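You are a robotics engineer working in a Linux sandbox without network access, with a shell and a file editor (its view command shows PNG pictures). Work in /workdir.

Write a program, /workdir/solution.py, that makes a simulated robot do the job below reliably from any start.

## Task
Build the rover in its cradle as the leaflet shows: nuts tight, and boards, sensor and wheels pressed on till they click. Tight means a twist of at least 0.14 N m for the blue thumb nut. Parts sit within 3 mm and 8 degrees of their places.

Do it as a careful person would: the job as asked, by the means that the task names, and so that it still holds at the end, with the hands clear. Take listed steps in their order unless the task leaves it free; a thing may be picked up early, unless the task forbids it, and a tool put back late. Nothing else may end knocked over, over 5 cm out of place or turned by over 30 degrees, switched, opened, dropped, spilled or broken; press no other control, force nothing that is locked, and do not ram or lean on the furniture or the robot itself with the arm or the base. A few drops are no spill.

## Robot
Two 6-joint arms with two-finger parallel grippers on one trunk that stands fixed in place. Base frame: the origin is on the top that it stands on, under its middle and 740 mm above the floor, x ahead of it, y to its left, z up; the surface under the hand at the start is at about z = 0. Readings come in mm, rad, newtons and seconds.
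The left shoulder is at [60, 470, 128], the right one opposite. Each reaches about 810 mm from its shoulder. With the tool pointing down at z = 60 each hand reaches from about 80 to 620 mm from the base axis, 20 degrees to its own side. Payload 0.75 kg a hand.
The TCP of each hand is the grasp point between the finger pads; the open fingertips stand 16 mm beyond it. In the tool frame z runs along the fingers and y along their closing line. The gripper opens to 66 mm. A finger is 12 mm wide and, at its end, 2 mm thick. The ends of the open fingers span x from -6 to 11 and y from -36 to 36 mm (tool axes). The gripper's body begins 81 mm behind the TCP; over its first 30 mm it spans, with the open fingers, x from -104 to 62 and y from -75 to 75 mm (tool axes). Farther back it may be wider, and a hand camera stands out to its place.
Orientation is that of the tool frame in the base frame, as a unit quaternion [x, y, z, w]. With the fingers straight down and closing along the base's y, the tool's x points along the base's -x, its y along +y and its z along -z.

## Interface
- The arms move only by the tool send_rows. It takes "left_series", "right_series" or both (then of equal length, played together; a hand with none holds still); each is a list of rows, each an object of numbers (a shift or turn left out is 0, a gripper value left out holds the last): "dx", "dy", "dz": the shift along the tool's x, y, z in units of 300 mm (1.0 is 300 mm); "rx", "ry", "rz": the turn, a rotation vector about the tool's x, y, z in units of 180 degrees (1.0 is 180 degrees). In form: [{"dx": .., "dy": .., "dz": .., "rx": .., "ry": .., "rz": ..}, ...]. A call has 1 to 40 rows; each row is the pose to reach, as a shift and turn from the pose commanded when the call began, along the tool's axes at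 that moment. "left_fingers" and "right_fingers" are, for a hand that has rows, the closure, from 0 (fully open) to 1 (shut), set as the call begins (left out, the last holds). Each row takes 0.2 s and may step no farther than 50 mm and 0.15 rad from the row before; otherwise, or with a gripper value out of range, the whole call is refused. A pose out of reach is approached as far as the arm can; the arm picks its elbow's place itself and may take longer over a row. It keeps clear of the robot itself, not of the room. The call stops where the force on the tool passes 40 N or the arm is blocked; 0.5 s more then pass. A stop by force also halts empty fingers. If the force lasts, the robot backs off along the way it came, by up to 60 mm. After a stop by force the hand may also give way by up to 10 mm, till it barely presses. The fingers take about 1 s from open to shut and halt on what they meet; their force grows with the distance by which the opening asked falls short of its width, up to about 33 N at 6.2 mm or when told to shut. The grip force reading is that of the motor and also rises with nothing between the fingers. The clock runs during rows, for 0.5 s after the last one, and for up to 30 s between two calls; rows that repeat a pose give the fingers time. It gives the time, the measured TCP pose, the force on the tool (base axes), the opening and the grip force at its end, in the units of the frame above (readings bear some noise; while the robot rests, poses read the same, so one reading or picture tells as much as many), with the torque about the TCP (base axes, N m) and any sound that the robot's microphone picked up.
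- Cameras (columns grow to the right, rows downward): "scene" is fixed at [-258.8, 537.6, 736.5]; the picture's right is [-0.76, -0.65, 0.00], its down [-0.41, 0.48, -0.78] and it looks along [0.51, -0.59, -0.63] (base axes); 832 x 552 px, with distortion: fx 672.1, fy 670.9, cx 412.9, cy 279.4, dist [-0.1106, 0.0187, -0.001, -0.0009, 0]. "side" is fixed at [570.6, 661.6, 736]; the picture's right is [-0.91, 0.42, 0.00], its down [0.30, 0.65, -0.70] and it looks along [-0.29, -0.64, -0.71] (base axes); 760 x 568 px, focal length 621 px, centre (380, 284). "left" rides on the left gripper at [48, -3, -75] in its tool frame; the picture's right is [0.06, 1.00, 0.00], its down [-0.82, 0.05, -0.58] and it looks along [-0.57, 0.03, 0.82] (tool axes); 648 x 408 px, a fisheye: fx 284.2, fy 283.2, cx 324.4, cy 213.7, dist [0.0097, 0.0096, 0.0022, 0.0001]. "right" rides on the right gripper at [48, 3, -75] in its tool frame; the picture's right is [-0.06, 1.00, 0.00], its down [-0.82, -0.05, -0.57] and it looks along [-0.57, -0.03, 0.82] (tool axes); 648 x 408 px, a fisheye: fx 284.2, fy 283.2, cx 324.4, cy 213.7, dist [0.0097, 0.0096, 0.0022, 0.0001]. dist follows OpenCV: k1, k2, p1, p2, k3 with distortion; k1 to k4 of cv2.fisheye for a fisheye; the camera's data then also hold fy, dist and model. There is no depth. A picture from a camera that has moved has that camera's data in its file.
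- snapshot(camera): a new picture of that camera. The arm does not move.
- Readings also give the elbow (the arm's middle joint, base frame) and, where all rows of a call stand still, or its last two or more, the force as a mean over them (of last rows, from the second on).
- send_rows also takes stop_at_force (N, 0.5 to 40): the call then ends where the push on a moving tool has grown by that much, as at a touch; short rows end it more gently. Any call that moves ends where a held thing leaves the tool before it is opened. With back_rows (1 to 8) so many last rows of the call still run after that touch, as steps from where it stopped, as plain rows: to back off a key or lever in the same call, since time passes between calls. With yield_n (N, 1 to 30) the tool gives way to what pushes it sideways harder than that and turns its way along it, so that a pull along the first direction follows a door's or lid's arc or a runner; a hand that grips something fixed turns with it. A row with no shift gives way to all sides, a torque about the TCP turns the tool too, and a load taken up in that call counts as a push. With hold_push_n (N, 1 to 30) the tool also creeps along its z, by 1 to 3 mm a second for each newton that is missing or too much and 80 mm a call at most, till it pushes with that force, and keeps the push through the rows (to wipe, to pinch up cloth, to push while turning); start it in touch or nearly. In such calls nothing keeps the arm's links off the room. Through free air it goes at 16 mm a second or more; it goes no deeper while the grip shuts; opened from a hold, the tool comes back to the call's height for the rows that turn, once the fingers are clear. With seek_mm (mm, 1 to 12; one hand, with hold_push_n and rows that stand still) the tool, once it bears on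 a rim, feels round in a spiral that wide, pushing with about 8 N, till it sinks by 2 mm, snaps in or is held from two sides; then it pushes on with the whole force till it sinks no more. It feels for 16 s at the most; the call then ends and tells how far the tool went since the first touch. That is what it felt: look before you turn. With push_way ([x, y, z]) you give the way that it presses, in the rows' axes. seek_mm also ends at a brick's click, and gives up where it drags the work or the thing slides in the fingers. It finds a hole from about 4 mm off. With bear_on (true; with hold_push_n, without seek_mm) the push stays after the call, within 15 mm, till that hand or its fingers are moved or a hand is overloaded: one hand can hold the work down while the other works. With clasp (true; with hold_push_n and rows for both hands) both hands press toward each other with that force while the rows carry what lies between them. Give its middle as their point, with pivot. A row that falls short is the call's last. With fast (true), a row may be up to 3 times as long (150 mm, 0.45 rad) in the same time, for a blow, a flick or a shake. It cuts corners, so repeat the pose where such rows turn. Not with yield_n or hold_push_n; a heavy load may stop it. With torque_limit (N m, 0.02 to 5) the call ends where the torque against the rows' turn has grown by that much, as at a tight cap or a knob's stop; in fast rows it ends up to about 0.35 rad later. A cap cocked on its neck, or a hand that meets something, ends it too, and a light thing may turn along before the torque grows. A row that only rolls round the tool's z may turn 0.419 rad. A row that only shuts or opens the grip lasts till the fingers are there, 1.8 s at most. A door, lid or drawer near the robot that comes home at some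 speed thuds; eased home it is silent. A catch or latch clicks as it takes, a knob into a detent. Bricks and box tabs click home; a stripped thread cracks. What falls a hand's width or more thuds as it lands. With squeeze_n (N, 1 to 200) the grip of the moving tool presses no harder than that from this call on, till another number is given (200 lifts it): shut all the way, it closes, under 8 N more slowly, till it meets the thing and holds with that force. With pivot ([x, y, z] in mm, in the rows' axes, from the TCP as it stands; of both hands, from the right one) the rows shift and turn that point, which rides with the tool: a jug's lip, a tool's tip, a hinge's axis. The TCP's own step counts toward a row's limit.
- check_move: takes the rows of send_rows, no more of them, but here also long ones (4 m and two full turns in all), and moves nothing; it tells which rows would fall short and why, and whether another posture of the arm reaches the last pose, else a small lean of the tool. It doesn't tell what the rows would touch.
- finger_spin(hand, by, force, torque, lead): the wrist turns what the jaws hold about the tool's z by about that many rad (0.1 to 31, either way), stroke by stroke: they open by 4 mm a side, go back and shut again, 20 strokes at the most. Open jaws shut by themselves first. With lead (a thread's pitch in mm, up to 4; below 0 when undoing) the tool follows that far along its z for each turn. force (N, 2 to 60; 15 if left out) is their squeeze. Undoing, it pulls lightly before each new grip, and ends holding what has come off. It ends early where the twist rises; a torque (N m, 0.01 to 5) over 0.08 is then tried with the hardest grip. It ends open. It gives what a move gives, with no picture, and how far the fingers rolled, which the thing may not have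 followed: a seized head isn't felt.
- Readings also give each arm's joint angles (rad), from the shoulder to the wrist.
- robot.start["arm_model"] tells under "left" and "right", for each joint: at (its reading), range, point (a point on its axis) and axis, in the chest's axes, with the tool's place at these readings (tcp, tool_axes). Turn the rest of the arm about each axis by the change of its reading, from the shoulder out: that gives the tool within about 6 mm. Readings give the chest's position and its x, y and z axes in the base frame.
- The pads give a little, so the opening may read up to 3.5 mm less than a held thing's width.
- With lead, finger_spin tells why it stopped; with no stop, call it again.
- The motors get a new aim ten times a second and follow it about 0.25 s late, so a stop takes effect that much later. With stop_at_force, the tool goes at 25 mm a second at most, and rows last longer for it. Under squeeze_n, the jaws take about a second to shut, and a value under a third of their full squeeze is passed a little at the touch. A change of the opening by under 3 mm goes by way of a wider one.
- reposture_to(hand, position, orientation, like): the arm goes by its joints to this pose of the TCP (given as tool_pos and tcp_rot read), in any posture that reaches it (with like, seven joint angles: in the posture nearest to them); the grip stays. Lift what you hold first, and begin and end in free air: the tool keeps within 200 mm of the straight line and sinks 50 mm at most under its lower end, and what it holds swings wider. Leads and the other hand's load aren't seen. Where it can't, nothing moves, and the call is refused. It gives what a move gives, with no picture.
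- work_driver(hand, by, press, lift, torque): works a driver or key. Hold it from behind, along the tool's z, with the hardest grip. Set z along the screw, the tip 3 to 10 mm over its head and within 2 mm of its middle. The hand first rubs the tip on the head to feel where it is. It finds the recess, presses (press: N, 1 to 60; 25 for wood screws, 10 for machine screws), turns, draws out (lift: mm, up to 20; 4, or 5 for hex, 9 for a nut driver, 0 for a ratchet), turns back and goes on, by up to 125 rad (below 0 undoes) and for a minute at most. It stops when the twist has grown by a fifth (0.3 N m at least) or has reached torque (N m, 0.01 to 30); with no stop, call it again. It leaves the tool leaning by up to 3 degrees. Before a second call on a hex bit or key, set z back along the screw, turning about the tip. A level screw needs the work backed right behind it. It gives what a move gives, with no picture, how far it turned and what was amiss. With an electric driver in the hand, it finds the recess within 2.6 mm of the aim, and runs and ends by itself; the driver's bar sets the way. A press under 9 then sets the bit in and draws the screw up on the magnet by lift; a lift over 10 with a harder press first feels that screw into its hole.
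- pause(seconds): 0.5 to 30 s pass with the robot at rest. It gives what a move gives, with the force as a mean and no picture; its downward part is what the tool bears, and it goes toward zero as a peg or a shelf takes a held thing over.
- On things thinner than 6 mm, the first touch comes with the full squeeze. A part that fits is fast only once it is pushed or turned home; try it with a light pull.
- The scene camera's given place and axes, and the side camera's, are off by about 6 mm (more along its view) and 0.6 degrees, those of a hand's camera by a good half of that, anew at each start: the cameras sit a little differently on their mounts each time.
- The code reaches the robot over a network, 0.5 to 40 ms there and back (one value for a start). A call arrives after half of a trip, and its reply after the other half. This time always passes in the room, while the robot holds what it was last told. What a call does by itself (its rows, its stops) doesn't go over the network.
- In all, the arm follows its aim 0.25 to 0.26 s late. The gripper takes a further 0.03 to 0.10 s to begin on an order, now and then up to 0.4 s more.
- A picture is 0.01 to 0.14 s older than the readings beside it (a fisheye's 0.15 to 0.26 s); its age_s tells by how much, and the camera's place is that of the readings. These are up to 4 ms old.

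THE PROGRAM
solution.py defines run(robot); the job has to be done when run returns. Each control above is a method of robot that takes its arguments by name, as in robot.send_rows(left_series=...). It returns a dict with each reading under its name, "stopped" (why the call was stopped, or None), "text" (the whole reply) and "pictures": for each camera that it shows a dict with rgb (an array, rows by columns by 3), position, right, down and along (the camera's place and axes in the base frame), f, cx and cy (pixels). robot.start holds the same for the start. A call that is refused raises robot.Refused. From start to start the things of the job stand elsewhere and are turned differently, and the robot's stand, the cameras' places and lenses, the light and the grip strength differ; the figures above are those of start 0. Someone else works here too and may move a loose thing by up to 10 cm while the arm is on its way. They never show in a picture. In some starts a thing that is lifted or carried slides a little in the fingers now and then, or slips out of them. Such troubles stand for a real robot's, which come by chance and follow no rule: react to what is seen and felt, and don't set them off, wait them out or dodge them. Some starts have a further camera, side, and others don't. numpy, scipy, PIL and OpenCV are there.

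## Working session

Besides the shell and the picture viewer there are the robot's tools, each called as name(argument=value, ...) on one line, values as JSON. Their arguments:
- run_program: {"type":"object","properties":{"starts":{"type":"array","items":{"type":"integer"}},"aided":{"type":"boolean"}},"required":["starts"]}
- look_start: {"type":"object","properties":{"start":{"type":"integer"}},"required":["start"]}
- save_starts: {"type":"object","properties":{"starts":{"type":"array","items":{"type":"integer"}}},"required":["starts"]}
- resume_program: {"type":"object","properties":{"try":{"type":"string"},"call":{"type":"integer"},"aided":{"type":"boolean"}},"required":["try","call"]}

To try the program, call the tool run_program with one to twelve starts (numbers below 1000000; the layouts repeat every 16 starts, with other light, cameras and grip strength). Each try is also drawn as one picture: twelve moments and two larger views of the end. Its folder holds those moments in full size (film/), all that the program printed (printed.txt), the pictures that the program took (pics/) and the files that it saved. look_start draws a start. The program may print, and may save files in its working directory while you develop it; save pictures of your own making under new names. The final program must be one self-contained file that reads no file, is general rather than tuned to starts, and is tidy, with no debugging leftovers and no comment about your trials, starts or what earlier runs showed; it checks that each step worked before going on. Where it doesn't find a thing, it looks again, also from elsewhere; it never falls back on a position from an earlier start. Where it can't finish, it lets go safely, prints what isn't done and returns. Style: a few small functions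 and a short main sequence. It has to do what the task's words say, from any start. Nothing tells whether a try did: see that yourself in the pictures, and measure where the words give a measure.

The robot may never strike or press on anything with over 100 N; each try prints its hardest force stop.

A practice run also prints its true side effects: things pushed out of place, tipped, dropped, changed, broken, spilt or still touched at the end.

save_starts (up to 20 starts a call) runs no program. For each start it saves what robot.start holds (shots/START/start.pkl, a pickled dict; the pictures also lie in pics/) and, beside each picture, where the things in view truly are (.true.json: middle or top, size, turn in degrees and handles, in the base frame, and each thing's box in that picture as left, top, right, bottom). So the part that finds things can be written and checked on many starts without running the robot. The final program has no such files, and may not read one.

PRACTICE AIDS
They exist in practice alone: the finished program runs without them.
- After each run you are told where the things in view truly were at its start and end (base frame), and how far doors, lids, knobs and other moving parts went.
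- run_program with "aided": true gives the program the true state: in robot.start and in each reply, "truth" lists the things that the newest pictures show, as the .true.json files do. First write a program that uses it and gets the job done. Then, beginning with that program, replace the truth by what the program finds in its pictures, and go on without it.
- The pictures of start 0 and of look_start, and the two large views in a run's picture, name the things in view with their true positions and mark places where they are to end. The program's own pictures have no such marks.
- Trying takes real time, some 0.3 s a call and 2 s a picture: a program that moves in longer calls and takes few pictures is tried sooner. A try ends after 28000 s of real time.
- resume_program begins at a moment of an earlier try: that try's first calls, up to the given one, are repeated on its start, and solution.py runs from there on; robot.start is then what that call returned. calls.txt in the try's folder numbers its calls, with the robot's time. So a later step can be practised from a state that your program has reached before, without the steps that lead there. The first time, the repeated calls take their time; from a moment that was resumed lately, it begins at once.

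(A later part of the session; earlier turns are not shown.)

```bash
cd /workdir; cat dev/src/6_plan.py dev/src/3_parts.py
```

```text
# ---------------------------------------------------------------- planning

WIDE, NARROW = 14, 6    # how much the fingers open to take a part, and to leave it


@dataclass
class Hold:
    """An arm's grip (the tool's pose in the part's frame) on a part that has a certain pose."""
    arm: Arm
    grip: np.ndarray
    pose: np.ndarray
    cost: float

    @cached_property
    def allowed(self):
        return self.arm.may_reach(self.pose @ self.grip)


def total(route):
    return sum(hold.cost for hold in route)


def awkwardness(bench, arm, part, T, slack):
    """How unwelcome it is to hold the part with the tool at T, and to open the fingers by the slack there."""
    slant, raised = np.degrees(np.arccos(np.clip(-T[2, 2], -1, 1))), shift(z=part.travel) @ T
    if slant > 56:
        return np.inf
    angles = arm.inverse(raised)
    lean = np.degrees(norm(difference(arm.forward(angles), raised)[3:]))
    if lean > 3 or not arm.allows(angles) or not arm.allows(arm.inverse(T)):
        return np.inf
    (shut, body), (spread, _) = (hand_points(min(round(part.width) + more, 66)) for more in (0, slack))
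    points, back = apply(T, np.vstack([shut, spread, spread[::3] - 45 * Z])), T @ shift(z=-60)
    near = bench.clearance(points, part, 12)
    far = min(bench.clearance(apply(U, body), part, 40) for U in (T, back, shift(z=60) @ T, shift(z=60) @ back))
    if near < -1 or far < 5:
        return np.inf
    crowding = 30 / (near + 2) + 120 / far + sum(15 * (norm(points - snag, axis=1).min() < 6) for snag in bench.snags)
    return crowding + (slant / 12) ** 2 + 2 * lean + (angles[2] - .19) ** -2 + (angles[5] / 2.8) ** 8


def holds(bench, part, T, takes, slack=WIDE):
    """For each take (an arm and a grip), the possible holds at all poses of the part that are like T, the best first."""
    likes = [T @ turn(z=angle) for angle in part.turns]
    afloat = shift(z=max(-apply(T, part.shape.points)[:, 2].min(), 0))

    def cost(arm, grip, like):
        return awkwardness(bench, arm, part, afloat @ like @ grip, slack) + norm(apply(grip, PINCH) - part.handle) / 3

    groups = [[Hold(arm, grip, like, cost(arm, grip, like)) for like in likes] for arm, grip in takes]
    return [sorted((hold for hold in group if hold.cost < np.inf), key=lambda hold: hold.cost) for group in groups]


def carries(sources, targets):
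    """The pairs of holds that share a take, the best first."""
    return sorted(([start, ends[0]] for starts, ends in zip(sources, targets) if ends for start in starts), key=total)


def free_spots(bench, part):
    """Places on the table with room for the part, nearest to both arms first."""
    size = norm(part.shape.points[:, :2], axis=1).max() + 20
    disc = np.vstack([np.c_[arc(0, 0, radius), np.zeros(24)] for radius in np.arange(size, 0, -8)])
    spots = [(x, y) for x in range(100, 460, 40) for y in range(-340, 341, 40)
             if bench.clearance(disc + (x, y, 10), part) > 10 and any(view.bare(disc + (x, y, 0)) for view in bench.overview)]
    return sorted(spots, key=lambda spot: max(norm(arm.shoulder[:2] - spot) for arm in bench.arms))


def relays(bench, part, takes, targets):
    """Routes by way of a free place, to which a grip that leans aside will do. A slanting one rights a toppled part."""
    grips = part.grips(range(-30, 31, 10))
    if abs(part.pose[2, 2] - part.rests[0][2, 2]) > .5:
        grips = part.grips(pitches=(part.pitches[0] - 50, part.pitches[0] + 40))
    rough = holds(bench, part, part.pose, product(bench.arms, grips))
    sources = sorted(chain(*rough), key=lambda hold: hold.cost)
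    sources = list(islice((hold for hold in sources if hold.allowed), 4))
    spots = free_spots(bench, part)
    for spot, yaw in product(spots[:4] + spots[4::8], range(0, 360 // len(part.turns), 45)):
        stop = shift(*spot) @ turn(z=yaw) @ part.rests[0]
        there = carries([[hold] for hold in sources], holds(bench, part, stop, [(hold.arm, hold.grip) for hold in sources]))
        if there:
            yield from (there[0] + onward for onward in carries(holds(bench, part, stop, takes), targets)[:1])


def plan(bench, part):
    """The holds that bring the part to its seat: two, or four by way of a free place."""
    for arm in bench.arms:
        arm.open(part.width + WIDE)
    takes = list(product(bench.arms, part.grips()))
    targets = holds(bench, part, bench.plate @ part.seat, takes, NARROW)
    direct = carries(holds(bench, part, part.pose, takes), targets)
    routes = list(islice((route for route in direct if route[0].allowed), 1))
    if not routes or total(routes[0]) > 45:
        routes += relays(bench, part, takes, targets)
    if not routes:
        raise Setback("no arm can bring it to its place")
    return min(routes, key=total)


# ---------------------------------------------------------------- the kit

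SIDES = (-1, 1)
DOWN = turn(y=180)
PINCH, FINGERTIP = np.array([3, 0, 12]), np.array([3.4, 0, 16.4])    # in the tool frame
PLATE_HEIGHT = 34
MIDDLE = 11.6
STUDS = (MIDDLE - 58, MIDDLE + 58)
POSTS = list(product((-31, 31), (-16, 16)))
THREAD = 4.9    # how far a nut runs down its stud
TIGHT = .14     # N m
ROUND = range(0, 360, 15)


@dataclass(eq=False)
class Part:
    """A part's frame has its origin in the middle of its underside; it goes into its seat along -z."""
    name: str
    shape: Shape
    colour: str                  # what it is spotted by
    seat: np.ndarray = None      # its place on the chassis
    travel: float = 0            # from the first touch to the seat
    handle: tuple = (0, 0, 0)    # where the fingers hold it, closing along y
    width: float = 0
    slides: tuple = (0,)         # how far along x from the handle they may hold it too
    spare: float = 0             # how much deeper they go where nothing is in the way
    pitches: tuple = (0, -10, 10, -20, 20, -30, 30, -40)
    turns: tuple = (0,)          # turns about z that leave it the same
    rests: tuple = (np.eye(4),)  # the ways it can lie on the table
    tilt: float = .5             # how many degrees it may be off those
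    fastening: str = ""
    crown: tuple = None          # where a fingertip presses it home, if the grip must not
    pose: np.ndarray = None      # where it was last seen

    @property
    def home(self):
        return self.seat @ shift(z=-THREAD * (self.fastening == "thread"))

    @property
    def falls(self):
        """The ways it can lie when it has toppled."""
        tipped = [self.rests[0] @ turn(y=90 * side) for side in SIDES]
        return tuple(shift(z=-apply(T, self.shape.points)[:, 2].min()) @ T for T in tipped)

    def grips(self, leans=(0,), pitches=None):
        flips = (0,) if 180 in self.turns else (0, 180)
        return [shift(slide) @ pose(self.handle) @ turn(z=flip) @ turn(y=pitch) @ turn(x=lean) @ DOWN @ pose(-PINCH)
                for slide, pitch, flip, lean in product(self.slides, pitches or self.pitches, flips, leans)]


def pocket(x0, x1, y0, y1, height, wall=2.4):
    y0, y1 = sorted((y0, y1))
    section = np.array([(wall, 0), (0, 0), (0, height - 1.7), (1.15, height), (wall, height)])
    return ([prism("black", section * [s, 1] + [y, 0], x0 - wall, x1 + wall, 0) for s, y in zip(SIDES, (y0, y1))] +
            [prism("black", (section * [s, 1] + [x, 0])[:, ::-1], y0 - wall, y1 + wall, 1)
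             for s, x in zip(SIDES, (x0, x1))])


def chassis():
    outline = np.vstack([[(-63.5, 55), (-86.5, 33.9), (-86.5, -33.9), (-63.5, -55)],
                         arc(80.7, -49.2, 5.8, -90, 90, 5), arc(80.7, 49.2, 5.8, 0, 90, 5)])
    prisms = [prism("red", outline, -4.3, 0), *pocket(-81.85, -63.1, -23.35, 23.35, 4.5),
              *pocket(-22.95, 46.25, -17.6, 17.6, 5.6)]
    for s, x in zip(SIDES, STUDS):
        prisms += [*pocket(6.05, 72.25, s * 32.9, s * 52.2, 6.6, 2.6), box("black", 61.8, 73.9, s * 28.8, s * 31.2, 0, 15.4),
                   rod("vague", x, 0, 2.2, 0, 28.6), rod("steel", x, 0, 2.5, 28.6, 36.5)]
    return Part("chassis", Shape(prisms, 2), "red", rests=(shift(z=PLATE_HEIGHT),), tilt=12)


def motor(side):
    can = np.vstack([arc(0, 11.1, 10, start, 96, 6) for start in (42, 222)])
    shape = Shape([*cushion("yellow", -4.3, 32.5, 9.15, 22.2, 2.2), prism("yellow", oblong(-8, 8, 1.45, 20.75, 1), -11.6, -4.3, 0),
                   prism("steel", can, -27.4, -11.6, 0), prism("black", can, -32.5, -27.4, 0),
                   rod("white", 11.1, 21.6, 2.45, *sorted((side * 9.15, side * 22.8)), 1)], 1)
    return Part(f"{hand_of(side)} motor", shape, "yellow", shift(39.1, side * 42.5), 6.6, (6, 0, 14), 18.6)


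def battery():
    shape = Shape([*cushion("blue", -33.8, 33.8, 16.75, 17.85, 5.2), box("white", -25.1, 25.1, -11.05, 11.05, 17.75, 17.95)], 1.2)
    return Part("battery", shape, "blue", shift(MIDDLE), 5.6, (0, 0, 12), 34, (0, -18, 18), turns=(0, 180))


def sleeve(name, x):
    shape = Shape([rod("white", 0, 0, 6.55, 0, 22.6), rod("hole", 0, 0, 2.95, 22.5, 22.62)], .8)
    return Part(name, shape, "white", shift(x), 36.6, (0, 0, 14), 13, turns=ROUND)


def deck():
    shape = Shape([box("white", -70, 70, -28, 28, 0, 5, 7.4), box("white", 28, 58, -52, 52, 0, 5, 4),
                   *[rod("hole", s * 58, 0, 2.9, 4.9, 5.02) for s in SIDES],
                   *[rod("black", *at, 3.4, 5, 9) for at in POSTS], *[rod("black", *at, 1.36, 9, 13.5) for at in POSTS]])
    return Part("deck", shape, "white", shift(MIDDLE, 0, 22.5), 14, (5, 0, 3.5), 56, (0, -20, -40, 13), 4,
                rests=(shift(), shift(z=10)), tilt=5)


def nut(name, x):
    shape = Shape([rod("blue", 0, 0, 10.75, 4, 13), rod("blue", 0, 0, 6.2, 0, 4), rod("black", 0, 0, 2.5, 12.9, 13.02)], .7)
    return Part(name, shape, "blue", shift(x, 0, 27.5 + THREAD), 4.2, (-1.5, 0, 7.5), 22, turns=ROUND, fastening="thread")


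def sensor():
    shape = Shape([box("orange", -8.9, 9, -22.9, 22.9, 0, 6.2), box("orange", 4.1, 9, -22.9, 22.9, 6.2, 27.9),
                   box("blue", 2.2, 4.1, -22.6, 22.6, 7.2, 27.4), *[rod("steel", s * 13.1, 17, 8, -9.2, 2.2, 0) for s in SIDES],
                   *[rod("vague", s * 13.1, 17, 7, -9.3, -9.2, 0) for s in SIDES]], 1)
    return Part("sensor", shape, "orange", shift(-72.5), 4.5, (2.5, 0, 20), 45.8, fastening="click")


def controller():
    shape = Shape([box("green", -36, 36, -27, 27, 0, 1.6, 2), box("steel", 22.1, 37.5, -4.6, 7.4, 1.6, 8.6),
                   box("black", -22, 12.1, -13.8, -5.7, 1.6, 5.6), box("vague", -21, 11, -15, -4.5, 1.6, 5),
                   *[rod("steel", -20, y, 2.9, 6.9, 7) for y in (6, 13)],
                   *[box("black", -23.4, 23.4, s * 21.4, s * 27, 1.6, 10) for s in SIDES],
                   *[rod("table", *at, 1.77, 1.5, 1.62) for at in POSTS]], 1.2)
    return Part("controller", shape, "green", shift(MIDDLE, 0, 31.5), 4.5, (0, 0, 6.5), 54, (0, -15, 15), fastening="click")


def shield():
    shape = Shape([box("purple", -30, 30, -27, 27, 8.4, 10, 2), box("black", 7.5, 23.8, -7.9, 7.9, 10, 17.6),
                   *[box("mint", -11.85, 11.85, s * 19.4, s * 26.9, 10, 19.9) for s in SIDES],
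                   *[box("vague", -23, 23, s * 22, s * 26, 0, 8.4) for s in SIDES],
                   *[rod("purple", -18, s * 6, 4, 10, 19) for s in SIDES],
                   *[rod("steel", -18, s * 6, 3.2, 19, 19.1) for s in SIDES]], 1.2)
    return Part("shield", shape, "purple", shift(MIDDLE, 0, 35.6), 7.3, (0, 0, 13), 54, fastening="click", crown=(-1, 0, 10))


def wheel(side):
    shape = Shape([*bevelled("black", arc(0, 0, 28.15), arc(0, 0, 26.8), 0, 19.2, 1.5),
                   rod("yellow", 0, 0, 21.6, -.1, 0), rod("yellow", 0, 0, 21.6, 19.2, 19.3)])
    return Part(f"{hand_of(side)} wheel", shape, "black", shift(60.5, side * 59, 11.1) @ turn(x=-90 * side), 7,
                (4, 0, 9.6), 56, pitches=(-90, -100, -80), turns=ROUND,
                rests=(shift(z=28) @ turn(x=-90 * side) @ turn(z=90),), fastening="click")


def bore_side(T, view, seat):
    """A wheel's pose, turned over if need be: by the dark bore if a face shows squarely, else as it is in its seat."""
    both = [T, T @ shift(z=19.2) @ turn(y=180)]
    squareness = T[:3, 2] @ unit(T[:3, 3] - view.eye)
    if abs(T[2, 2]) < .6:
        return max(both, key=lambda U: U[:3, 2] @ seat[:3, 2])
    facing, averted = both if squareness > 0 else both[::-1]
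    middle, hub = (view.colours(apply(facing, np.c_[arc(0, 0, radius), np.zeros(24)])).mean() for radius in (1, 4))
    return facing if middle < .8 * hub else averted


def hand_of(side):
    return "left" if side > 0 else "right"


@lru_cache(None)
def fingers(opening):
    half = opening / 2
    return Shape([piece for s in SIDES for piece in (
        prism("black", oblong(-18.1, 16.5, s * (half + 4.9), s * (half + 26)), -29.6, 16.4,
              top=oblong(-1.6, 8.4, s * (half + .4), s * (half + 2.3))),
        box("vague", -32, 24, s * (half + 4.9), s * (half + 36), -90, -29.6))], 1)


@lru_cache(None)
def hand_points(opening):
    """Points on the fingers, and on the rest of the hand."""
    body = [box("black", x0, x1, y0, y1, -111, -81) for x0, x1 in ((-104, -50), (0, 62)) for y0, y1 in ((-75, -25), (25, 75))]
    behind = [box("black", -104, 62, -25, 25, -111, -81), box("black", -125, 62, -25, 25, -150, -111),
              box("black", -35, 35, -35, 35, -235, -111)]
    solid = [(1, low, high) for _, low, high in fingers(opening).prisms]
    return Shape(solid, 3).points, Shape(body + behind, 12).points


def furniture():
    """The pole and the feet of the arms."""
    return Shape([rod("black", 0, 0, 53, 0, 50), prism("black", arc(0, 0, 42), 50, 100, top=arc(-5, 0, 33)),
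                  prism("black", arc(-10, 0, 25), 100, 500, top=arc(-140, 0, 25)),
                  *[rod("black", 60, s * 470, *size) for s in SIDES for size in ((100, 0, 95), (50, 95, 160))]], 50)


def cradle():
    return Shape([box("wood", -100, 100, -50, 50, -36, -29), box("wood", -58, 24, -77, 77, -36, -29),
                  box("wood", -93, 93, -20, 20, -36, 0), *[box("wood", x, x + 14, -62, 62, -36, 2) for x in (-46, 9)]], 50)


def stand():
    return Shape([box("wood", -27, 27, -21, 21, 0, 10)], 50)


def leaflet():
    return Part("leaflet", Shape([prism("white", np.array([(0, 0), (0, 8), (265, 180), (265, 172)]), -210, 210, 1)], 6), "white")


def kit():
    """The parts in the leaflet's order."""
    ends = list(zip(("front", "rear"), STUDS))
    return [*map(motor, SIDES), battery(), *[sleeve(f"{end} sleeve", x) for end, x in ends], deck(),
            *[nut(f"{end} nut", x) for end, x in ends], sensor(), controller(), shield(), *map(wheel, SIDES)]
```

```bash
cd /workdir; cat dev/src/1_geometry.py dev/src/2_view.py; cat dev/dbg.py dev/rep.sh dev/ed.py
```

```text
"""Builds the rover of the leaflet. Lengths are in mm, poses are 4 x 4 matrices."""
from contextlib import suppress
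from dataclasses import dataclass
from functools import cached_property, lru_cache
from itertools import chain, islice, product, takewhile

import cv2
import numpy as np
from scipy.optimize import least_squares
from scipy.spatial.transform import Rotation

inv, norm = np.linalg.inv, np.linalg.norm
Z = np.array([0., 0, 1])


class Setback(Exception):
    """A step did not work out."""


# ---------------------------------------------------------------- poses

def pose(position=(0, 0, 0), rotvec=(0, 0, 0)):
    T = np.eye(4)
    T[:3, :3] = cv2.Rodrigues(np.array(rotvec, float))[0]
    T[:3, 3] = position
    return T


def shift(x=0, y=0, z=0):
    return pose((x, y, z))


def turn(x=0, y=0, z=0):
    """A rotation, given as a rotation vector in degrees."""
    return pose(rotvec=np.radians([x, y, z]))


def rotvec(T):
    return Rotation.from_matrix(T[:3, :3]).as_rotvec()


def apply(T, points):
    return np.asarray(points) @ T[:3, :3].T + T[:3, 3]


def difference(A, B):
    """Shift and rotation vector, in the outer axes, that take pose B to pose A."""
    return np.r_[A[:3, 3] - B[:3, 3], rotvec(A[:3, :3] @ B[:3, :3].T)]


def moved(T, step):
    out = pose(rotvec=step[3:]) @ T
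    out[:3, 3] = T[:3, 3] + step[:3]
    return out


def unit(v):
    return v / (norm(v, axis=-1, keepdims=True) + 1e-12)


def doubt(mm, degrees, axes=np.eye(4)):
    """The information matrix of a pose that is known to so many mm and degrees in the given axes."""
    spread = np.r_[np.ones(3) * mm, np.ones(3) * np.radians(degrees)]
    R = np.kron(np.eye(2), axes[:3, :3])
    return R @ np.diag(spread ** -2) @ R.T


# ---------------------------------------------------------------- shapes

COLOURS = {
    "table": (105, 125, 135), "red": (185, 40, 28), "black": (38, 34, 32), "wood": (185, 145, 90),
    "yellow": (185, 150, 20), "steel": (150, 145, 140), "white": (200, 195, 182), "blue": (25, 70, 140),
    "orange": (185, 80, 25), "green": (30, 105, 50), "purple": (75, 35, 110), "mint": (55, 145, 90),
    "hole": (45, 45, 45), "vague": (0, 0, 0)}
PALETTE = np.array(list(COLOURS.values()), np.float32)
VAGUE = len(COLOURS) - 1
OPPONENT = np.array([[.2, .2, .2], [.7, -.7, 0], [.4, .4, -.8]], np.float32)


def prism(colour, outline, low, high, axis=2, top=None):
    """A convex outline drawn out along an axis, tapering to another outline if one is given."""
    rings = [np.roll(np.c_[ring, np.full(len(ring), level)], axis + 1, axis=1)
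             for ring, level in ((outline, low), (outline if top is None else top, high))]
    order = 1 if cv2.contourArea(np.float32(outline), True) > 0 else -1
    return list(COLOURS).index(colour), rings[0][::order], rings[1][::order]


def arc(a, b, radius, start=0, sweep=345, count=24):
    angles = np.radians(np.linspace(start, start + sweep, count))
    return np.c_[a + radius * np.cos(angles), b + radius * np.sin(angles)]


def oblong(x0, x1, y0, y1, radius=0):
    (x0, x1), (y0, y1), r = sorted((x0, x1)), sorted((y0, y1)), radius
    corners = [(x1 - r, y1 - r), (x0 + r, y1 - r), (x0 + r, y0 + r), (x1 - r, y0 + r)]
    return np.vstack([arc(*c, r, 90 * k, 90, 4 if r else 1) for k, c in enumerate(corners)])


def box(colour, x0, x1, y0, y1, z0, z1, radius=0):
    return prism(colour, oblong(x0, x1, y0, y1, radius), z0, z1)


def bevelled(colour, wide, narrow, low, high, bevel):
    return [prism(colour, narrow, low, low + bevel, top=wide), prism(colour, wide, low + bevel, high - bevel),
            prism(colour, wide, high - bevel, high, top=narrow)]


def cushion(colour, x0, x1, half_width, height, radius):
    cut = .586 * radius
    return bevelled(colour, oblong(x0, x1, -half_width, half_width, radius),
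                    oblong(x0 + cut, x1 - cut, cut - half_width, half_width - cut, radius - cut), 0, height, cut)


def rod(colour, a, b, radius, low, high, axis=2):
    return prism(colour, arc(a, b, radius * 1.005), low, high, axis)


class Shape:
    """A rigid set of coloured convex prisms, with sample points along their edges."""

    def __init__(self, prisms, spacing=1.5):
        self.prisms = prisms
        self.colours = np.array([p[0] for p in prisms])
        planes, samples = [], []
        for index, (colour, low, high) in enumerate(prisms):
            up = unit(np.cross(low[1] - low[0], low[2] - low[1]))
            sides = unit(np.cross(np.roll(low, -1, 0) - low, high - low))
            planes.append(np.c_[np.vstack([sides, up, -up]), np.r_[(sides * low).sum(1), up @ high[0], -up @ low[0]]])
            ups = np.tile(up, (len(low), 1))
            start = np.vstack([low, high, low])
            run = np.vstack([np.roll(low, -1, 0), np.roll(high, -1, 0), high]) - start
            faces = np.c_[np.vstack([sides] * 3), np.vstack([-ups, ups, np.roll(sides, 1, 0)])]
            counts = (norm(run, axis=1) / spacing + .77).astype(int) * (colour != VAGUE)
            edge = np.repeat(np.arange(len(run)), counts)
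            share = (np.arange(len(edge)) - (np.cumsum(counts) - counts)[edge] + .5) / counts[edge]
            samples.append(np.c_[start[edge] + run[edge] * share[:, None], unit(run[edge]), faces[edge],
                                 np.full(len(edge), index)])
        self.planes = planes
        self.points, self.tangents, self.face_a, self.face_b, owner = np.split(np.vstack(samples), [3, 6, 9, 12], 1)
        self.owner = owner[:, 0].astype(int)
        corners = [np.vstack(p[1:]) for p in prisms]
        self.middles = np.array([(c.min(0) + c.max(0)) / 2 for c in corners])
        self.radii = np.array([norm(c - m, axis=1).max() for c, m in zip(corners, self.middles)])

    def joined(self, other, T):
        return Shape(self.prisms + [(colour, apply(T, low), apply(T, high)) for colour, low, high in other.prisms])

    def gap(self, T, points, most):
        """About how close the points come to the shape when it has pose T."""
        points = apply(inv(T), points)
        beside = norm(self.middles - np.clip(self.middles, points.min(0), points.max(0)), axis=1) - self.radii
        return min([most] + [(self.planes[k][:, :3] @ points.T - self.planes[k][:, 3:]).max(0).min()
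                             for k in np.flatnonzero(beside < most)])

    def cast(self, T, eye, rays):
        """Depth and colour of what unit rays from the eye meet when the shape has pose T."""
        eye, rays = apply(inv(T), eye), rays @ T[:3, :3]
        depth, colour = np.full(len(rays), np.inf), np.zeros(len(rays), int)
        offsets = self.middles - eye
        close = (offsets ** 2).sum(1) - np.maximum(rays @ offsets.T, 0) ** 2 < self.radii ** 2
        for index in np.flatnonzero(close.any(0)):
            which, planes = np.flatnonzero(close[:, index]), self.planes[index]
            slope = planes[:, :3] @ rays[which].T + 1e-12
            reach = (planes[:, 3] - planes[:, :3] @ eye)[:, None] / slope
            enter, leave = np.where(slope < 0, reach, 0).max(0), np.where(slope > 0, reach, np.inf).min(0)
            hit = (enter < leave) & (enter < depth[which])
            depth[which[hit]], colour[which[hit]] = enter[hit], self.colours[index]
        return depth, colour


# ---------------------------------------------------------------- pictures

SPOT_COLOURS = {    # least and most hue (from magenta on), saturation and value
    "red": ((15, .45, 60), (42, 1, 999)), "orange": ((43, .62, 60), (62, 1, 999)), "yellow": ((67, .62, 70), (92, 1, 999)),
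    "green": ((125, .35, 35), (195, 1, 999)), "blue": ((228, .52, 45), (262, 1, 999)), "purple": ((282, .3, 35), (335, 1, 999)),
    "white": ((0, 0, 105), (150, .3, 999)), "black": ((0, 0, 0), (360, .45, 72))}


def tint(rgb):
    """Colour coordinates in which shading counts little."""
    level = rgb.mean(-1, keepdims=True) + 20
    return np.concatenate([rgb @ OPPONENT[1:].T / level, .25 * np.log(level)], -1)


@dataclass
class Match:
    pose: np.ndarray
    score: float
    information: np.ndarray = 0


def best(matches):
    return max(matches, key=lambda match: match.score, default=Match(None, 0))


class View:
    """A picture of a hand camera, with the camera's pose and the things (shape, pose) that may block the sight."""

    def __init__(self, picture, camera, blinds=()):
        self.picture, self.camera, self.eye, self.blinds = picture, camera, camera[:3, 3], list(blinds)
        self.rgb = cv2.GaussianBlur(np.ascontiguousarray(picture["rgb"], np.float32), (0, 0), .6)
        self.features = self.rgb @ OPPONENT.T
        self.focal = np.array([picture["f"], picture["fy"]])
        self.centre = np.array([picture["cx"], picture["cy"]])
        self.lens = np.r_[picture["dist"][::-1], 1]

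    def project(self, points):
        points = (points - self.eye) @ self.camera[:3, :3]
        radius = norm(points[..., :2], axis=-1, keepdims=True) + 1e-9
        angle = np.arctan2(radius, points[..., 2:])
        return self.centre + self.focal * points[..., :2] * angle * np.polyval(self.lens, angle ** 2) / radius

    def rays(self, pixels):
        flat = (pixels - self.centre) / self.focal
        angle = radius = norm(flat, axis=-1, keepdims=True) + 1e-9
        for _ in range(5):
            angle = radius / np.polyval(self.lens, angle ** 2)
        return np.concatenate([flat * np.sin(angle) / radius, np.cos(angle)], -1) @ self.camera[:3, :3].T

    def shows(self, pixels, margin=4):
        inside = ((pixels > margin) & (pixels < np.array(self.rgb.shape[1::-1]) - margin)).all(-1)
        return inside & (norm((pixels - self.centre) / self.focal, axis=-1) < 1.08)

    def cast(self, scene, pixels):
        rays = self.rays(pixels)
        depths, colours = map(np.array, zip(*[shape.cast(T, self.eye, rays) for shape, T in [*scene, *self.blinds]]))
        return depths.min(0), colours[depths.argmin(0), np.arange(len(rays))]

    def outline(self, shape, T, others):
        """The shape's visible colour edges: points, pixels, outward normals and expected colour steps."""
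        sight = shape.points - apply(inv(T), self.eye)
        which = np.flatnonzero((sight * shape.face_a).sum(1) * (sight * shape.face_b).sum(1) < 0)
        which = which[self.shows(self.project(apply(T, shape.points[which])))]
        points = apply(T, shape.points[which])
        pixels = self.project(points)
        along = self.project(points + .1 * shape.tangents[which] @ T[:3, :3].T) - pixels
        normals = unit(along[:, ::-1] * [1, -1])
        outward = self.project(points + .1 * (shape.face_a + shape.face_b)[which] @ T[:3, :3].T) - pixels
        normals *= np.sign((normals * outward).sum(1))[:, None]
        depth, colour = self.cast([(shape, T), *others], np.vstack([pixels + k * normals for k in (0, -1.2, 1.2, 3)]))
        (_, inner, outer, beyond), own = colour.reshape(4, len(which)), shape.colours[shape.owner[which]]
        keep = (depth[:len(which)] > norm(points - self.eye, axis=1) - .5) & (inner == own)
        keep &= (outer != own) & (beyond != own) & (outer != VAGUE) & (beyond != VAGUE)
        return points[keep], pixels[keep], normals[keep], unit((PALETTE[outer] - PALETTE[own])[keep] @ OPPONENT.T)

    def edge_offsets(self, pixels, normals, steps, reach):
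        """How far along each normal the expected colour step lies, and how clear it is (0 to 1)."""
        offsets = np.arange(-reach - 2, reach + 3)
        line = pixels[:, None] + offsets[:, None] * normals[:, None]
        across = (normals[:, ::-1] * [1, -1])[:, None]
        profile = sum(cv2.remap(self.features, (line + k * across).astype(np.float32), None, cv2.INTER_CUBIC,
                                borderMode=cv2.BORDER_REPLICATE) for k in (-1, 0, 1)) / 3
        gradient = profile[:, 2:] - profile[:, :-2]
        size = norm(gradient, axis=2)
        before, here, after = size[:, :-2], size[:, 1:-1], size[:, 2:]
        agreement = (gradient[:, 1:-1] * steps[:, None]).sum(2) / (here + 1e-6)
        clarity = np.clip((agreement - .3) / .4, 0, 1) * here ** 2 / (here ** 2 + 100)
        clarity *= (here >= before) & (here > after) & (here > 4)
        peak = np.arange(len(pixels)), (clarity * here ** .3 * (1 - .5 * (offsets[2:-2] / (reach + 1)) ** 2)).argmax(1)
        fraction = (before - after)[peak] / (2 * (before - 2 * here + after)[peak] - 1e-6)
        return offsets[2:-2][peak[1]] + np.clip(fraction, -.5, .5), clarity[peak]

    def sensitivity(self, points, T, normals):
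        """Pixels that edge points move along their normals for each of the six motions of pose T."""
        pixels = self.project(points)
        slope = np.stack([((self.project(points + d) - pixels) * normals).sum(1) * 100 for d in np.eye(3) / 100], 1)
        return np.c_[slope, np.cross(points - T[:3, 3], slope)]

    def fit(self, shape, guess, prior, others=(), widest=12, start=None):
        """Pull the shape onto the picture's edges, looking as many pixels around as widest says."""
        T = guess if start is None else start
        for reach in [r for r in (24, 16, 12, 8, 5, 3, 2) if r <= widest]:
            points, pixels, normals, steps = self.outline(shape, T, others)
            if len(points) < 10:
                return Match(guess, 0)
            offsets, clarity = self.edge_offsets(pixels, normals, steps, reach)
            J, step = self.sensitivity(points, T, normals), np.zeros(6)
            pull = prior @ difference(guess, T)
            for scale in np.geomspace(reach * .7, max(reach * .15, .45), 6):
                weight = clarity / (1 + ((offsets - J @ step) / scale / 1.5) ** 2) ** 2 / (2 * scale) ** 2
                information = J.T @ (J * weight[:, None])
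                step = np.linalg.solve(information + prior, J.T @ (weight * offsets) + pull)
            T = moved(T, step)
        return Match(T, np.mean((abs(offsets - J @ step) < 1) & (clarity > .2)), information)

    @cached_property
    def balanced(self):
        """The picture with its colours scaled so that the table has its usual one."""
        pixels = self.rgb[:170:3, 170:-170:3].reshape(-1, 3)
        table = pixels[(pixels[:, 0] < pixels[:, 1]) & (pixels[:, 0] > 45)]
        return self.rgb * PALETTE[0] / np.median(np.vstack([table, PALETTE[0]]), 0)

    def ground(self, pixel, height):
        ray = self.rays(pixel)
        return self.eye + ray * (height - self.eye[2]) / min(ray[2], -.01)

    def colours(self, points):
        return cv2.remap(self.balanced, np.float32([self.project(points)]), None, cv2.INTER_LINEAR)[0]

    def bare(self, points):
        """Whether the picture shows plain table at all of the points."""
        return abs(tint(self.colours(points)) - tint(PALETTE[0]))[:, :2].max() < .09

    def patches(self, colour):
        """Middle and area, in pixels, of each patch of this colour."""
        hsv = cv2.cvtColor(self.balanced, cv2.COLOR_RGB2HSV)
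        hsv[..., 0] = (hsv[..., 0] + 30) % 360
        mask = cv2.inRange(hsv, *SPOT_COLOURS[colour])
        count, labels = cv2.connectedComponents(cv2.dilate(mask, np.ones((4, 4))))
        areas, *sums = (np.bincount(labels[rows, columns], weights, count) for weights in (None, columns, rows))
        return [(np.array(total) / area, area) for area, *total in zip(areas, *sums) if area > 20]

    def likeness(self, part, T, others, patch=None):
        """How well the picture agrees with the part at pose T, or moved from there onto a patch of its colour."""
        corners = self.project(apply(T, part.shape.points[::5]))
        low, high = np.clip([corners.min(0) - 6, corners.max(0) + 6], 0, self.rgb.shape[1::-1]).astype(int)
        step = int(np.prod(high - low) ** .5 / 30) + 1
        grid = np.mgrid[low[0] - step:high[0] + 2 * step:step, low[1] - step:high[1] + 2 * step:step].T
        pixels = grid.reshape(-1, 2)
        depth, colour = part.shape.cast(T, self.eye, self.rays(pixels))
        near = cv2.dilate(np.isfinite(depth).astype(np.uint8).reshape(grid.shape[:2]), np.ones((5, 5))).ravel() > 0
        if patch:
            own = pixels[colour == list(COLOURS).index(part.colour)]
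            if not .25 * len(own) < patch[1] / step ** 2 < 2 * len(own):
                return Match(T, 0)
            height = apply(T, part.shape.points).mean(0)[2]
            T = pose(self.ground(patch[0], height) - self.ground(own.mean(0), height)) @ T
            pixels = pixels + (patch[0] - own.mean(0)).round().astype(int)
        seen = near & (colour != VAGUE) & self.shows(pixels)
        seen[seen] = self.cast(others, pixels[seen])[0] >= depth[seen]
        if len(set(colour[seen])) < 2:
            return Match(T, 0)
        real, ideal = (unit((t - t.mean(0)).ravel()) for t in (tint(self.balanced[pixels[seen, 1], pixels[seen, 0]]),
                                                               tint(PALETTE[colour[seen]])))
        return Match(T, real @ ideal * (seen.sum() / (near & (colour != VAGUE)).sum()) ** .3)

    def refine(self, part, guesses, others, prior):
        """The best of the likeliest guesses, each fitted to the edges and judged by both edges and colours."""
        matches = []
        for guess in sorted(guesses, key=lambda guess: -guess.score)[:4]:
            if guess.score > .4:
                match = self.fit(part.shape, guess.pose, prior, others, min(part.shape.radii.max() / 5 + 3, 24))
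                match.score = self.likeness(part, match.pose, others).score * match.score ** .5
                matches.append(match)
        return best(matches)

    def find(self, part, others, rests=None):
        """Matches of the part, lying in one of the ways given, to each patch of its colour."""
        prior = doubt((8, 8, 1 + part.tilt), (part.tilt, part.tilt, 10))
        for patch, rest in product(self.patches(part.colour), rests or part.rests):
            middle = apply(rest, part.shape.points.mean(0))
            spot = self.ground(patch[0], middle[2])
            size = patch[1] ** .5 * norm(spot - self.eye) / self.focal[0] / part.shape.radii.max()
            if .2 < size < 2.5 and norm(spot - self.eye) < 520:
                yaws = range(0, 360 // len(part.turns) if abs(rest[2, 2]) > .5 else 360, 15)
                poses = [pose(spot) @ turn(z=yaw) @ pose(-middle) @ rest for yaw in yaws]
                yield self.refine(part, [self.likeness(part, T, (), patch) for T in poses], others, prior)


import os,sys,time,pickle
os.environ['OMP_NUM_THREADS']='1'; os.environ['OPENBLAS_NUM_THREADS']='1'
import rover
from rover import *
np.set_printoptions(suppress=True,precision=2,linewidth=200)
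LOOKS=[]; 
_look=Arm.look
def look(self):
    v=_look(self); v.n=len(LOOKS)
    LOOKS.append(dict(hand=self.name,reading=self.reading,opening=self.opening,camera=v.camera,tool=self.tool,call=self.robot.n,truth=self.robot.truth,picture={k:x for k,x in v.picture.items() if k!='rgb'}))
    return v
Arm.look=look
class Spy:
    def __init__(s,r): s.r=r; s.start=r.start; s.Refused=r.Refused; s.n=0; s.truth=r.start.get('truth'); s.t=0
    def __getattr__(s,name):
        def f(**k):
            o=getattr(s.r,name)(**k); s.n+=1; s.truth=o.get('truth') or s.truth; s.t=o.get('time_s',s.t)
            extra={k:v for k,v in o.items() if not k.startswith(('left_','right_','chest','text','time_s','pictures','truth','stops so','stopped in')) and 'allow a turn' not in k and v is not None}
            if extra and name not in('snapshot','check_move'): print('  !',s.n,name,extra)
            return o
        return f
import glob,json
from lib import sheet,up
def load(run):
    L=pickle.load(open(f'/workdir/runs/{run}/looks.pkl','rb')); F=sorted((f for f in glob.glob(f'/workdir/runs/{run}/pics/*.png') if '/000_' not in f and f.endswith(('left.png','right.png'))),key=lambda f:int(os.path.basename(f).split('_')[0]))
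    for l,f in zip(L,F[-len(L):]): l['file']=f
    return L
def picture(l): return dict(l['picture'],rgb=cv2.imread(l['file'])[...,::-1])
def view_of(l,arm=None):
    if arm: arm.reading=l['reading']; tool=arm.tool; cam=tool@arm.mount
    else: tool,cam=l['tool'],l['camera']
    return View(picture(l),cam,[(fingers(round(l['opening'])),tool)])
def draw(v,items,k=1,crop=None,others=(),gamma=.75,at=None):
    im=up((255*(v.picture['rgb']/255)**gamma).astype('uint8'),k); allp=[]
    for i,(sh,T) in enumerate(items):
        w,px,n,st=v.outline(sh,T,[x for j,x in enumerate(items) if j!=i]+list(others))
        if not len(w): continue
        off,cl=v.edge_offsets(px,n,st,2); allp.append(px)
        for p,o,c in zip(px,off,cl): cv2.circle(im,tuple(int(round(16*((x+.5)*k-.5))) for x in p),8,(0,255,0) if abs(o)<1 and c>.2 else (255,0,255),-1,cv2.LINE_AA,4)
    if crop:
        c=at if at is not None else (allp[0].min(0)+allp[0].max(0))/2 if allp else v.centre
        im=cv2.getRectSubPix(im,(int(crop[0]*k),int(crop[1]*k)),(float(round(c[0]*k))+.5,float(round(c[1]*k))+.5))
    return im
import lay
def offline(run,first=12):
    L=load(run); arms=[Arm(None,s) for s in SIDES]; A={a.name:a for a in arms}; S=[]
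    for a in arms:
        ms=[]
        for l in [l for l in L if l['hand']==a.name][:3]:
            v=view_of(l,a); v.blinds=[]; m=v.fit(fingers(66),a.tool,doubt(4,.35),(),24); m.pose=inv(m.pose)@v.camera; ms.append(m)
        a.mount=best(ms).pose; print(a.name,[(round(float(m.score),2),inv(m.pose)[:3,3].round(1).tolist()) for m in ms])
    for l in L[first:]:
        a=A[l['hand']]; v=view_of(l,a); m=best(v.find(chassis(),(),doubt(20,5)))
        print(round(m.score,2),end=' ')
        if m.score>.5: S.append((a,l['reading'],m,v.camera))
    C=calibrate(arms,S); print('\nchassis',C[:3,3],rotvec(C)[2]*57.3,[np.degrees(a.offsets) for a in arms])
    r=np.array([difference(a.forward(q+a.offsets)@a.mount@inv(c)@m.pose,C) for a,q,m,c in S])*[1,1,1,57,57,57]; print('res',r.std(0),[inv(a.mount)[:3,3] for a in arms])
    return L,A,C
STATE={}
def fmt(x):
    if isinstance(x,np.ndarray):
        if x.shape==(6,): x=x*[1,1,1,57.3,57.3,57.3]
        return '['+' '.join(f'{v:.1f}' for v in x.ravel())+']'
    return f'{x:.2f}' if isinstance(x,float) else str(x)
def log(*a):
    if a[0] is None: return
    if not isinstance(a[0],str): a=('',*a)
    if a[0]=='BENCH': STATE['b']=a[1]; return
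    b=STATE.get('b'); r=b.robot if b else None
    if a[0]=='SETBACK' and r.truth: print('   truth',[(t['name'][-8:],*map(int,t['centre']),t['tilt']) for t in r.truth])
    if a[0] in ('SAVE','SETBACK') and r:
        for o in (b,*b.arms): o.robot=None
        pickle.dump(b,open(f'state{r.n}.pkl','wb'))
        for o in (b,*b.arms): o.robot=r
    print(f'{r.n}/{len(LOOKS)-1}' if r else '',*map(fmt,a),*([f't={r.t:.0f}'] if a[0]=='SAVE' else []))
rover.log=log
_fit=View.fit
def fit(self,shape,*a,**k):
    m=_fit(self,shape,*a,**k)
    if hasattr(self,'n') and sys._getframe(1).f_code.co_name!='refine': LOOKS[self.n].setdefault('fits',[]).append((shape,m.pose,m.score))
    return m
View.fit=fit
def session(robot,body,state=None):
    sys.stdout=open("log.txt","w",buffering=1); robot=Spy(robot); t=time.time()
    if state:
        b=pickle.load(open(f'/workdir/runs/{state[0]}/state{state[1]}.pkl','rb')); robot.n=state[1]
        for o in (b,*b.arms): o.robot=robot
    else: b=Bench(robot,kit())
    STATE['b']=b
    try: body(b)
    except Exception:
        import traceback; traceback.print_exc(file=sys.stdout,limit=-3)
    finally: pickle.dump(TRACE,open('trace.pkl','wb')); pickle.dump(LOOKS,open('looks.pkl','wb')); print('real',round(time.time()-t),'cpu',round(time.process_time()))
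def show(run,idx,k=1,crop=None,n=3,lines=True):
    L=load(run); ims=[]
    for i in idx:
        v=view_of(L[i]); last={id(s):(s,T) for s,T,_ in sorted(L[i].get('fits',[]),key=lambda f:f[2])}
        im=np.ascontiguousarray(draw(v,list(last.values()) if lines else [],k,crop,at=v.centre-[0,35])); cv2.putText(im,str(i),(3,14),0,.5,(255,255,0)); ims.append(im)
    sheet(ims,n)

def _getstate(v): return dict(picture=v.picture,camera=v.camera,blinds=v.blinds)
def _setstate(v,d): v.__init__(d['picture'],d['camera'],d['blinds'])
View.__getstate__=_getstate; View.__setstate__=_setstate
def whole(robot): session(robot,lambda b: rover.run(b.robot))
def onward(robot,state,first=None):
    def body(b):
        if first: first(b)
        for p in list(b.loose): persist(b,p)
    session(robot,body,state)
TRACE=[]
_take=Arm.take
def take(self,reply):
    _take(self,reply)
    if self.robot is not None and hasattr(self.robot,'n'):
        TRACE.append(dict(n=self.robot.n,hand=self.name,reading=self.reading,aimed=getattr(self,'aimed',None),offsets=self.offsets,tool=self.tool,opening=self.opening,force=reply[self.name+'_force'],torque=reply[self.name+'_torque'],grip=reply[self.name+'_gripper_force'],by=[sys._getframe(k).f_code.co_name for k in (1,2,3,4)]))
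Arm.take=take
def trace(run,a,b):
    for t in pickle.load(open(f'/workdir/runs/{run}/trace.pkl','rb')):
        if a<=t['n']<=b: print(t['n'],t['hand'][0],fmt(t['tool'][:3,3]),((t['reading']+t['offsets']-t['aimed'])*1000).round().astype(int),t['opening'],t['force'],'<'.join(t['by'][1:]))
def seed(): return int(os.getcwd().split('start')[-1])
def truth_of(b,key): return [(*map(int,t['centre']),t['tilt']) for t in b.robot.truth if key in t['name']]
def subset(robot,names,before=None):
    """run with only some parts mounted; before(bench,part) may inject a fault"""
    def body(b):
        b.prepare(); b.survey(); log('SAVE')
        for p in list(b.loose):
            if p.name in names:
                try:
                    if before: before(b,p)
                except Setback as e: print('inject failed',e); let_go(b)
                try: persist(b,p); log('SAVE','done')
                except Setback as e: print('Gave up',e); let_go(b)
    session(robot,body)
def drop_at(b,p,xy,z=140):
    if p.pose is None: b.search(p)
    arm=fetch(b,p); T=arm.aim.copy(); T[:3,3]=[*xy,z]; b.travel(arm,T); arm.open(66); arm.open(0)
    let_go(b); b.search(p); log('DROPPED',p.name,np.array(xy,float),str([(t['name'][-6:],*map(int,t['centre']),t['tilt']) for t in b.robot.truth if norm(np.array(t['centre'][:2])-xy)<130]))
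def nutcheck():
    """after both nuts: twist each with torque_limit .14 and log by truth how far it turned"""
    old=rover.tighten; S={}
    def tighten(b,nut):
        S.setdefault('shape',b.rover.shape); S[nut.name]=nut
        old(b,nut)
        if nut.name!='rear nut': return
        keep,b.rover.shape=b.rover.shape,S['shape']
        try:
            for n in (S['front nut'],nut):
                arm=b.nearest(n.pose); b.travel(arm,arm.facing(n.pose[:3,3])@shift(z=50)@DOWN); arm.open(33); arm.move(arm.roll(-.7)); regrip(b,arm,n,200)
                def yaw():
                    arm.look(); return min((t for t in b.robot.truth if 'nut' in t['name']),key=lambda t:norm(t['centre'][:2]-n.pose[:2,3]))['yaw']
                y0,a0=yaw(),arm.reading[5]
                with suppress(Setback): arm.send(arm.roll(.5,38),torque_limit=.14)
                tq,a1,why=arm.torque,arm.reading[5],arm.reply['stopped']
                arm.open(33); arm.settle(); log('NUTCHECK',n.name,'turned',(y0-yaw()+180)%360-180,'wrist',float(np.degrees(a1-a0)),tq,bool(why)); arm.rise(35)
        finally: b.rover.shape=keep
    rover.tighten=tighten
#!/bin/sh
# short report of a batch
for d in /workdir/runs/$1_start*; do echo "== $(basename $d) done $(grep -c "SAVE done" $d/log.txt) $(grep SAVE $d/log.txt | tail -1 | sed "s,.* ,,") $(tail -1 $d/log.txt)"; grep -E "^The |^Gave|Error|  ! " $d/log.txt | grep -vE "'heard': 'snap'}|torque" | cut -c1-${2:-150} | uniq -c | head -${3:-8}; done
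import os
def sub(p,*pairs):
    p='/workdir/dev/src/'+[f for f in os.listdir('/workdir/dev/src') if f.startswith(str(p))][0]; s=open(p).read()
    for a,b in zip(pairs[::2],pairs[1::2]):
        assert s.count(a)==1,(a,s.count(a)); s=s.replace(a,b)
    open(p,'w').write(s); os.system('/workdir/dev/build.sh')
def between(p,a,b,new):
    p='/workdir/dev/src/'+[f for f in os.listdir('/workdir/dev/src') if f.startswith(str(p))][0]; s=open(p).read()
    i=s.index(a); j=s.index(b,i+1) if b else len(s)
    open(p,'w').write(s[:i]+new+s[j:]); os.system('/workdir/dev/build.sh')
```

```bash
cd /workdir; grep -n -A14 "^[0-9/]* shield" runs/061_start78/log.txt | cut -c1-230 | head -40; cat dev/t7.py; cat dev/t11.py; ls runs/061_start78 | tr '\n' ' '
```

```text
218:905/172 shield right 6.78 12.22 0 [143.5 -299.6 -1.4] [0.0 -0.0 0.0]
219-The shield: it is not where it was.
220-   truth [('ar motor', 377, 39, 45, 90), ('r sleeve', 407, -11, 45, 0), ('ar motor', 377, -60, 45, 90), ('r sleeve', 292, -10, 45, 0), ('ery pack', 349, -11, 43, 0), ('ver deck', 349, -11, 63, 0), ('er wheel', 390, 185, 27, 90
221-909/174 SETBACK
222-915/176 around 0.02 [143.1 -299.9 1.2] [140.2 -294.4 -2.0] False
223-942/190 around 0 [76.0 -314.4 -0.3] [76.0 -314.4 -0.3] False
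224-970/204 around 0 [76.0 -314.9 0.1] [76.0 -314.9 0.1] False
225-998/218 around 0 [76.1 -314.6 -0.2] [76.1 -314.6 -0.2] False
226-The shield: it is nowhere to be seen.
227-   truth [('ar motor', 377, 39, 45, 90), ('r sleeve', 407, -11, 45, 0), ('ar motor', 377, -60, 45, 90), ('r sleeve', 292, -10, 45, 0), ('ery pack', 349, -11, 43, 0), ('ver deck', 349, -11, 63, 0), ('er wheel', 390, 185, 27, 90
228-998/218 SETBACK
229-1030/232 around 0 [75.9 -314.5 -0.2] [75.9 -314.5 -0.2] False
230-1058/246 around 0 [76.2 -315.3 -0.0] [76.2 -315.3 -0.0] False
231-1086/260 around 0 [76.0 -314.4 -0.1] [76.0 -314.4 -0.1] False
232-The shield: it is nowhere to be seen.
from dbg import *
ims=[]
def one(run,i,k=2,crop=(200,150),lines=True,at=None):
    L=load(run); v=view_of(L[i]); last={id(s):(s,T) for s,T,_ in sorted(L[i].get('fits',[]),key=lambda f:f[2])}
    it=list(last.values())
    c=v.project(apply(it[0][1],it[0][0].points.mean(0))) if at is None else np.array(at)
    im=np.ascontiguousarray(draw(v,it if lines else [],k,crop,at=c)); cv2.putText(im,f'{run[-2:]}:{i}',(3,14),0,.5,(255,255,0)); ims.append(im)
if __name__=='__main__':
    one('057_start55',215); one('057_start55',218); one('057_start58',216); one('057_start58',220); one('057_start58',222); one('057_start58',222,lines=False)
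    one('057_start52',171,lines=False,crop=(400,300),k=1); one('057_start52',172,lines=False,crop=(400,300),k=1);one('057_start58',230)
    sheet(ims,3)
from dbg import *
rover.log=lambda *a:None
Arm.open=lambda *a,**k:None; Arm.may_reach=lambda s,T: norm(T[:2,3]-s.shoulder[:2])>165
for s,n,name in ((2,158,'front sleeve'),(7,174,'rear sleeve'),(15,185,'rear sleeve'),(9,352,'left wheel'),(9,352,'right wheel'),(2,345,'left wheel'),(1,326,'right wheel'),(5,210,'front nut')):
    b=pickle.load(open(f'/workdir/runs/058_start{s}/state{n}.pkl','rb')); p=[p for p in b.loose if p.name==name][0]; t=time.time()
    try: r=plan(b,p); print(s,name,fmt(p.pose[:3,3]),fmt(p.pose[:3,2]),[(h.arm.name,round(h.cost),fmt(h.pose[:2,3]),fmt((h.pose@h.grip)[:3,2])) for h in r],round(time.time()-t))
    except Setback as e: print(s,name,fmt(p.pose[:3,3]),fmt(p.pose[:3,2]),e,round(time.time()-t))
calls.txt film film.png log.txt looks.pkl pics printed.txt solution.py state104.pkl state1086.pkl state1174.pkl state125.pkl state1262.pkl state1350.pkl state137.pkl state1438.pkl state150.pkl state161.pkl state187.pkl state206.pkl state234.pkl state246.pkl state268.pkl state281.pkl state543.pkl state559.pkl state67.pkl state78.pkl state861.pkl state873.pkl state883.pkl state893.pkl state902.pkl state909.pkl state93.pkl state998.pkl trace.pkl 
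```

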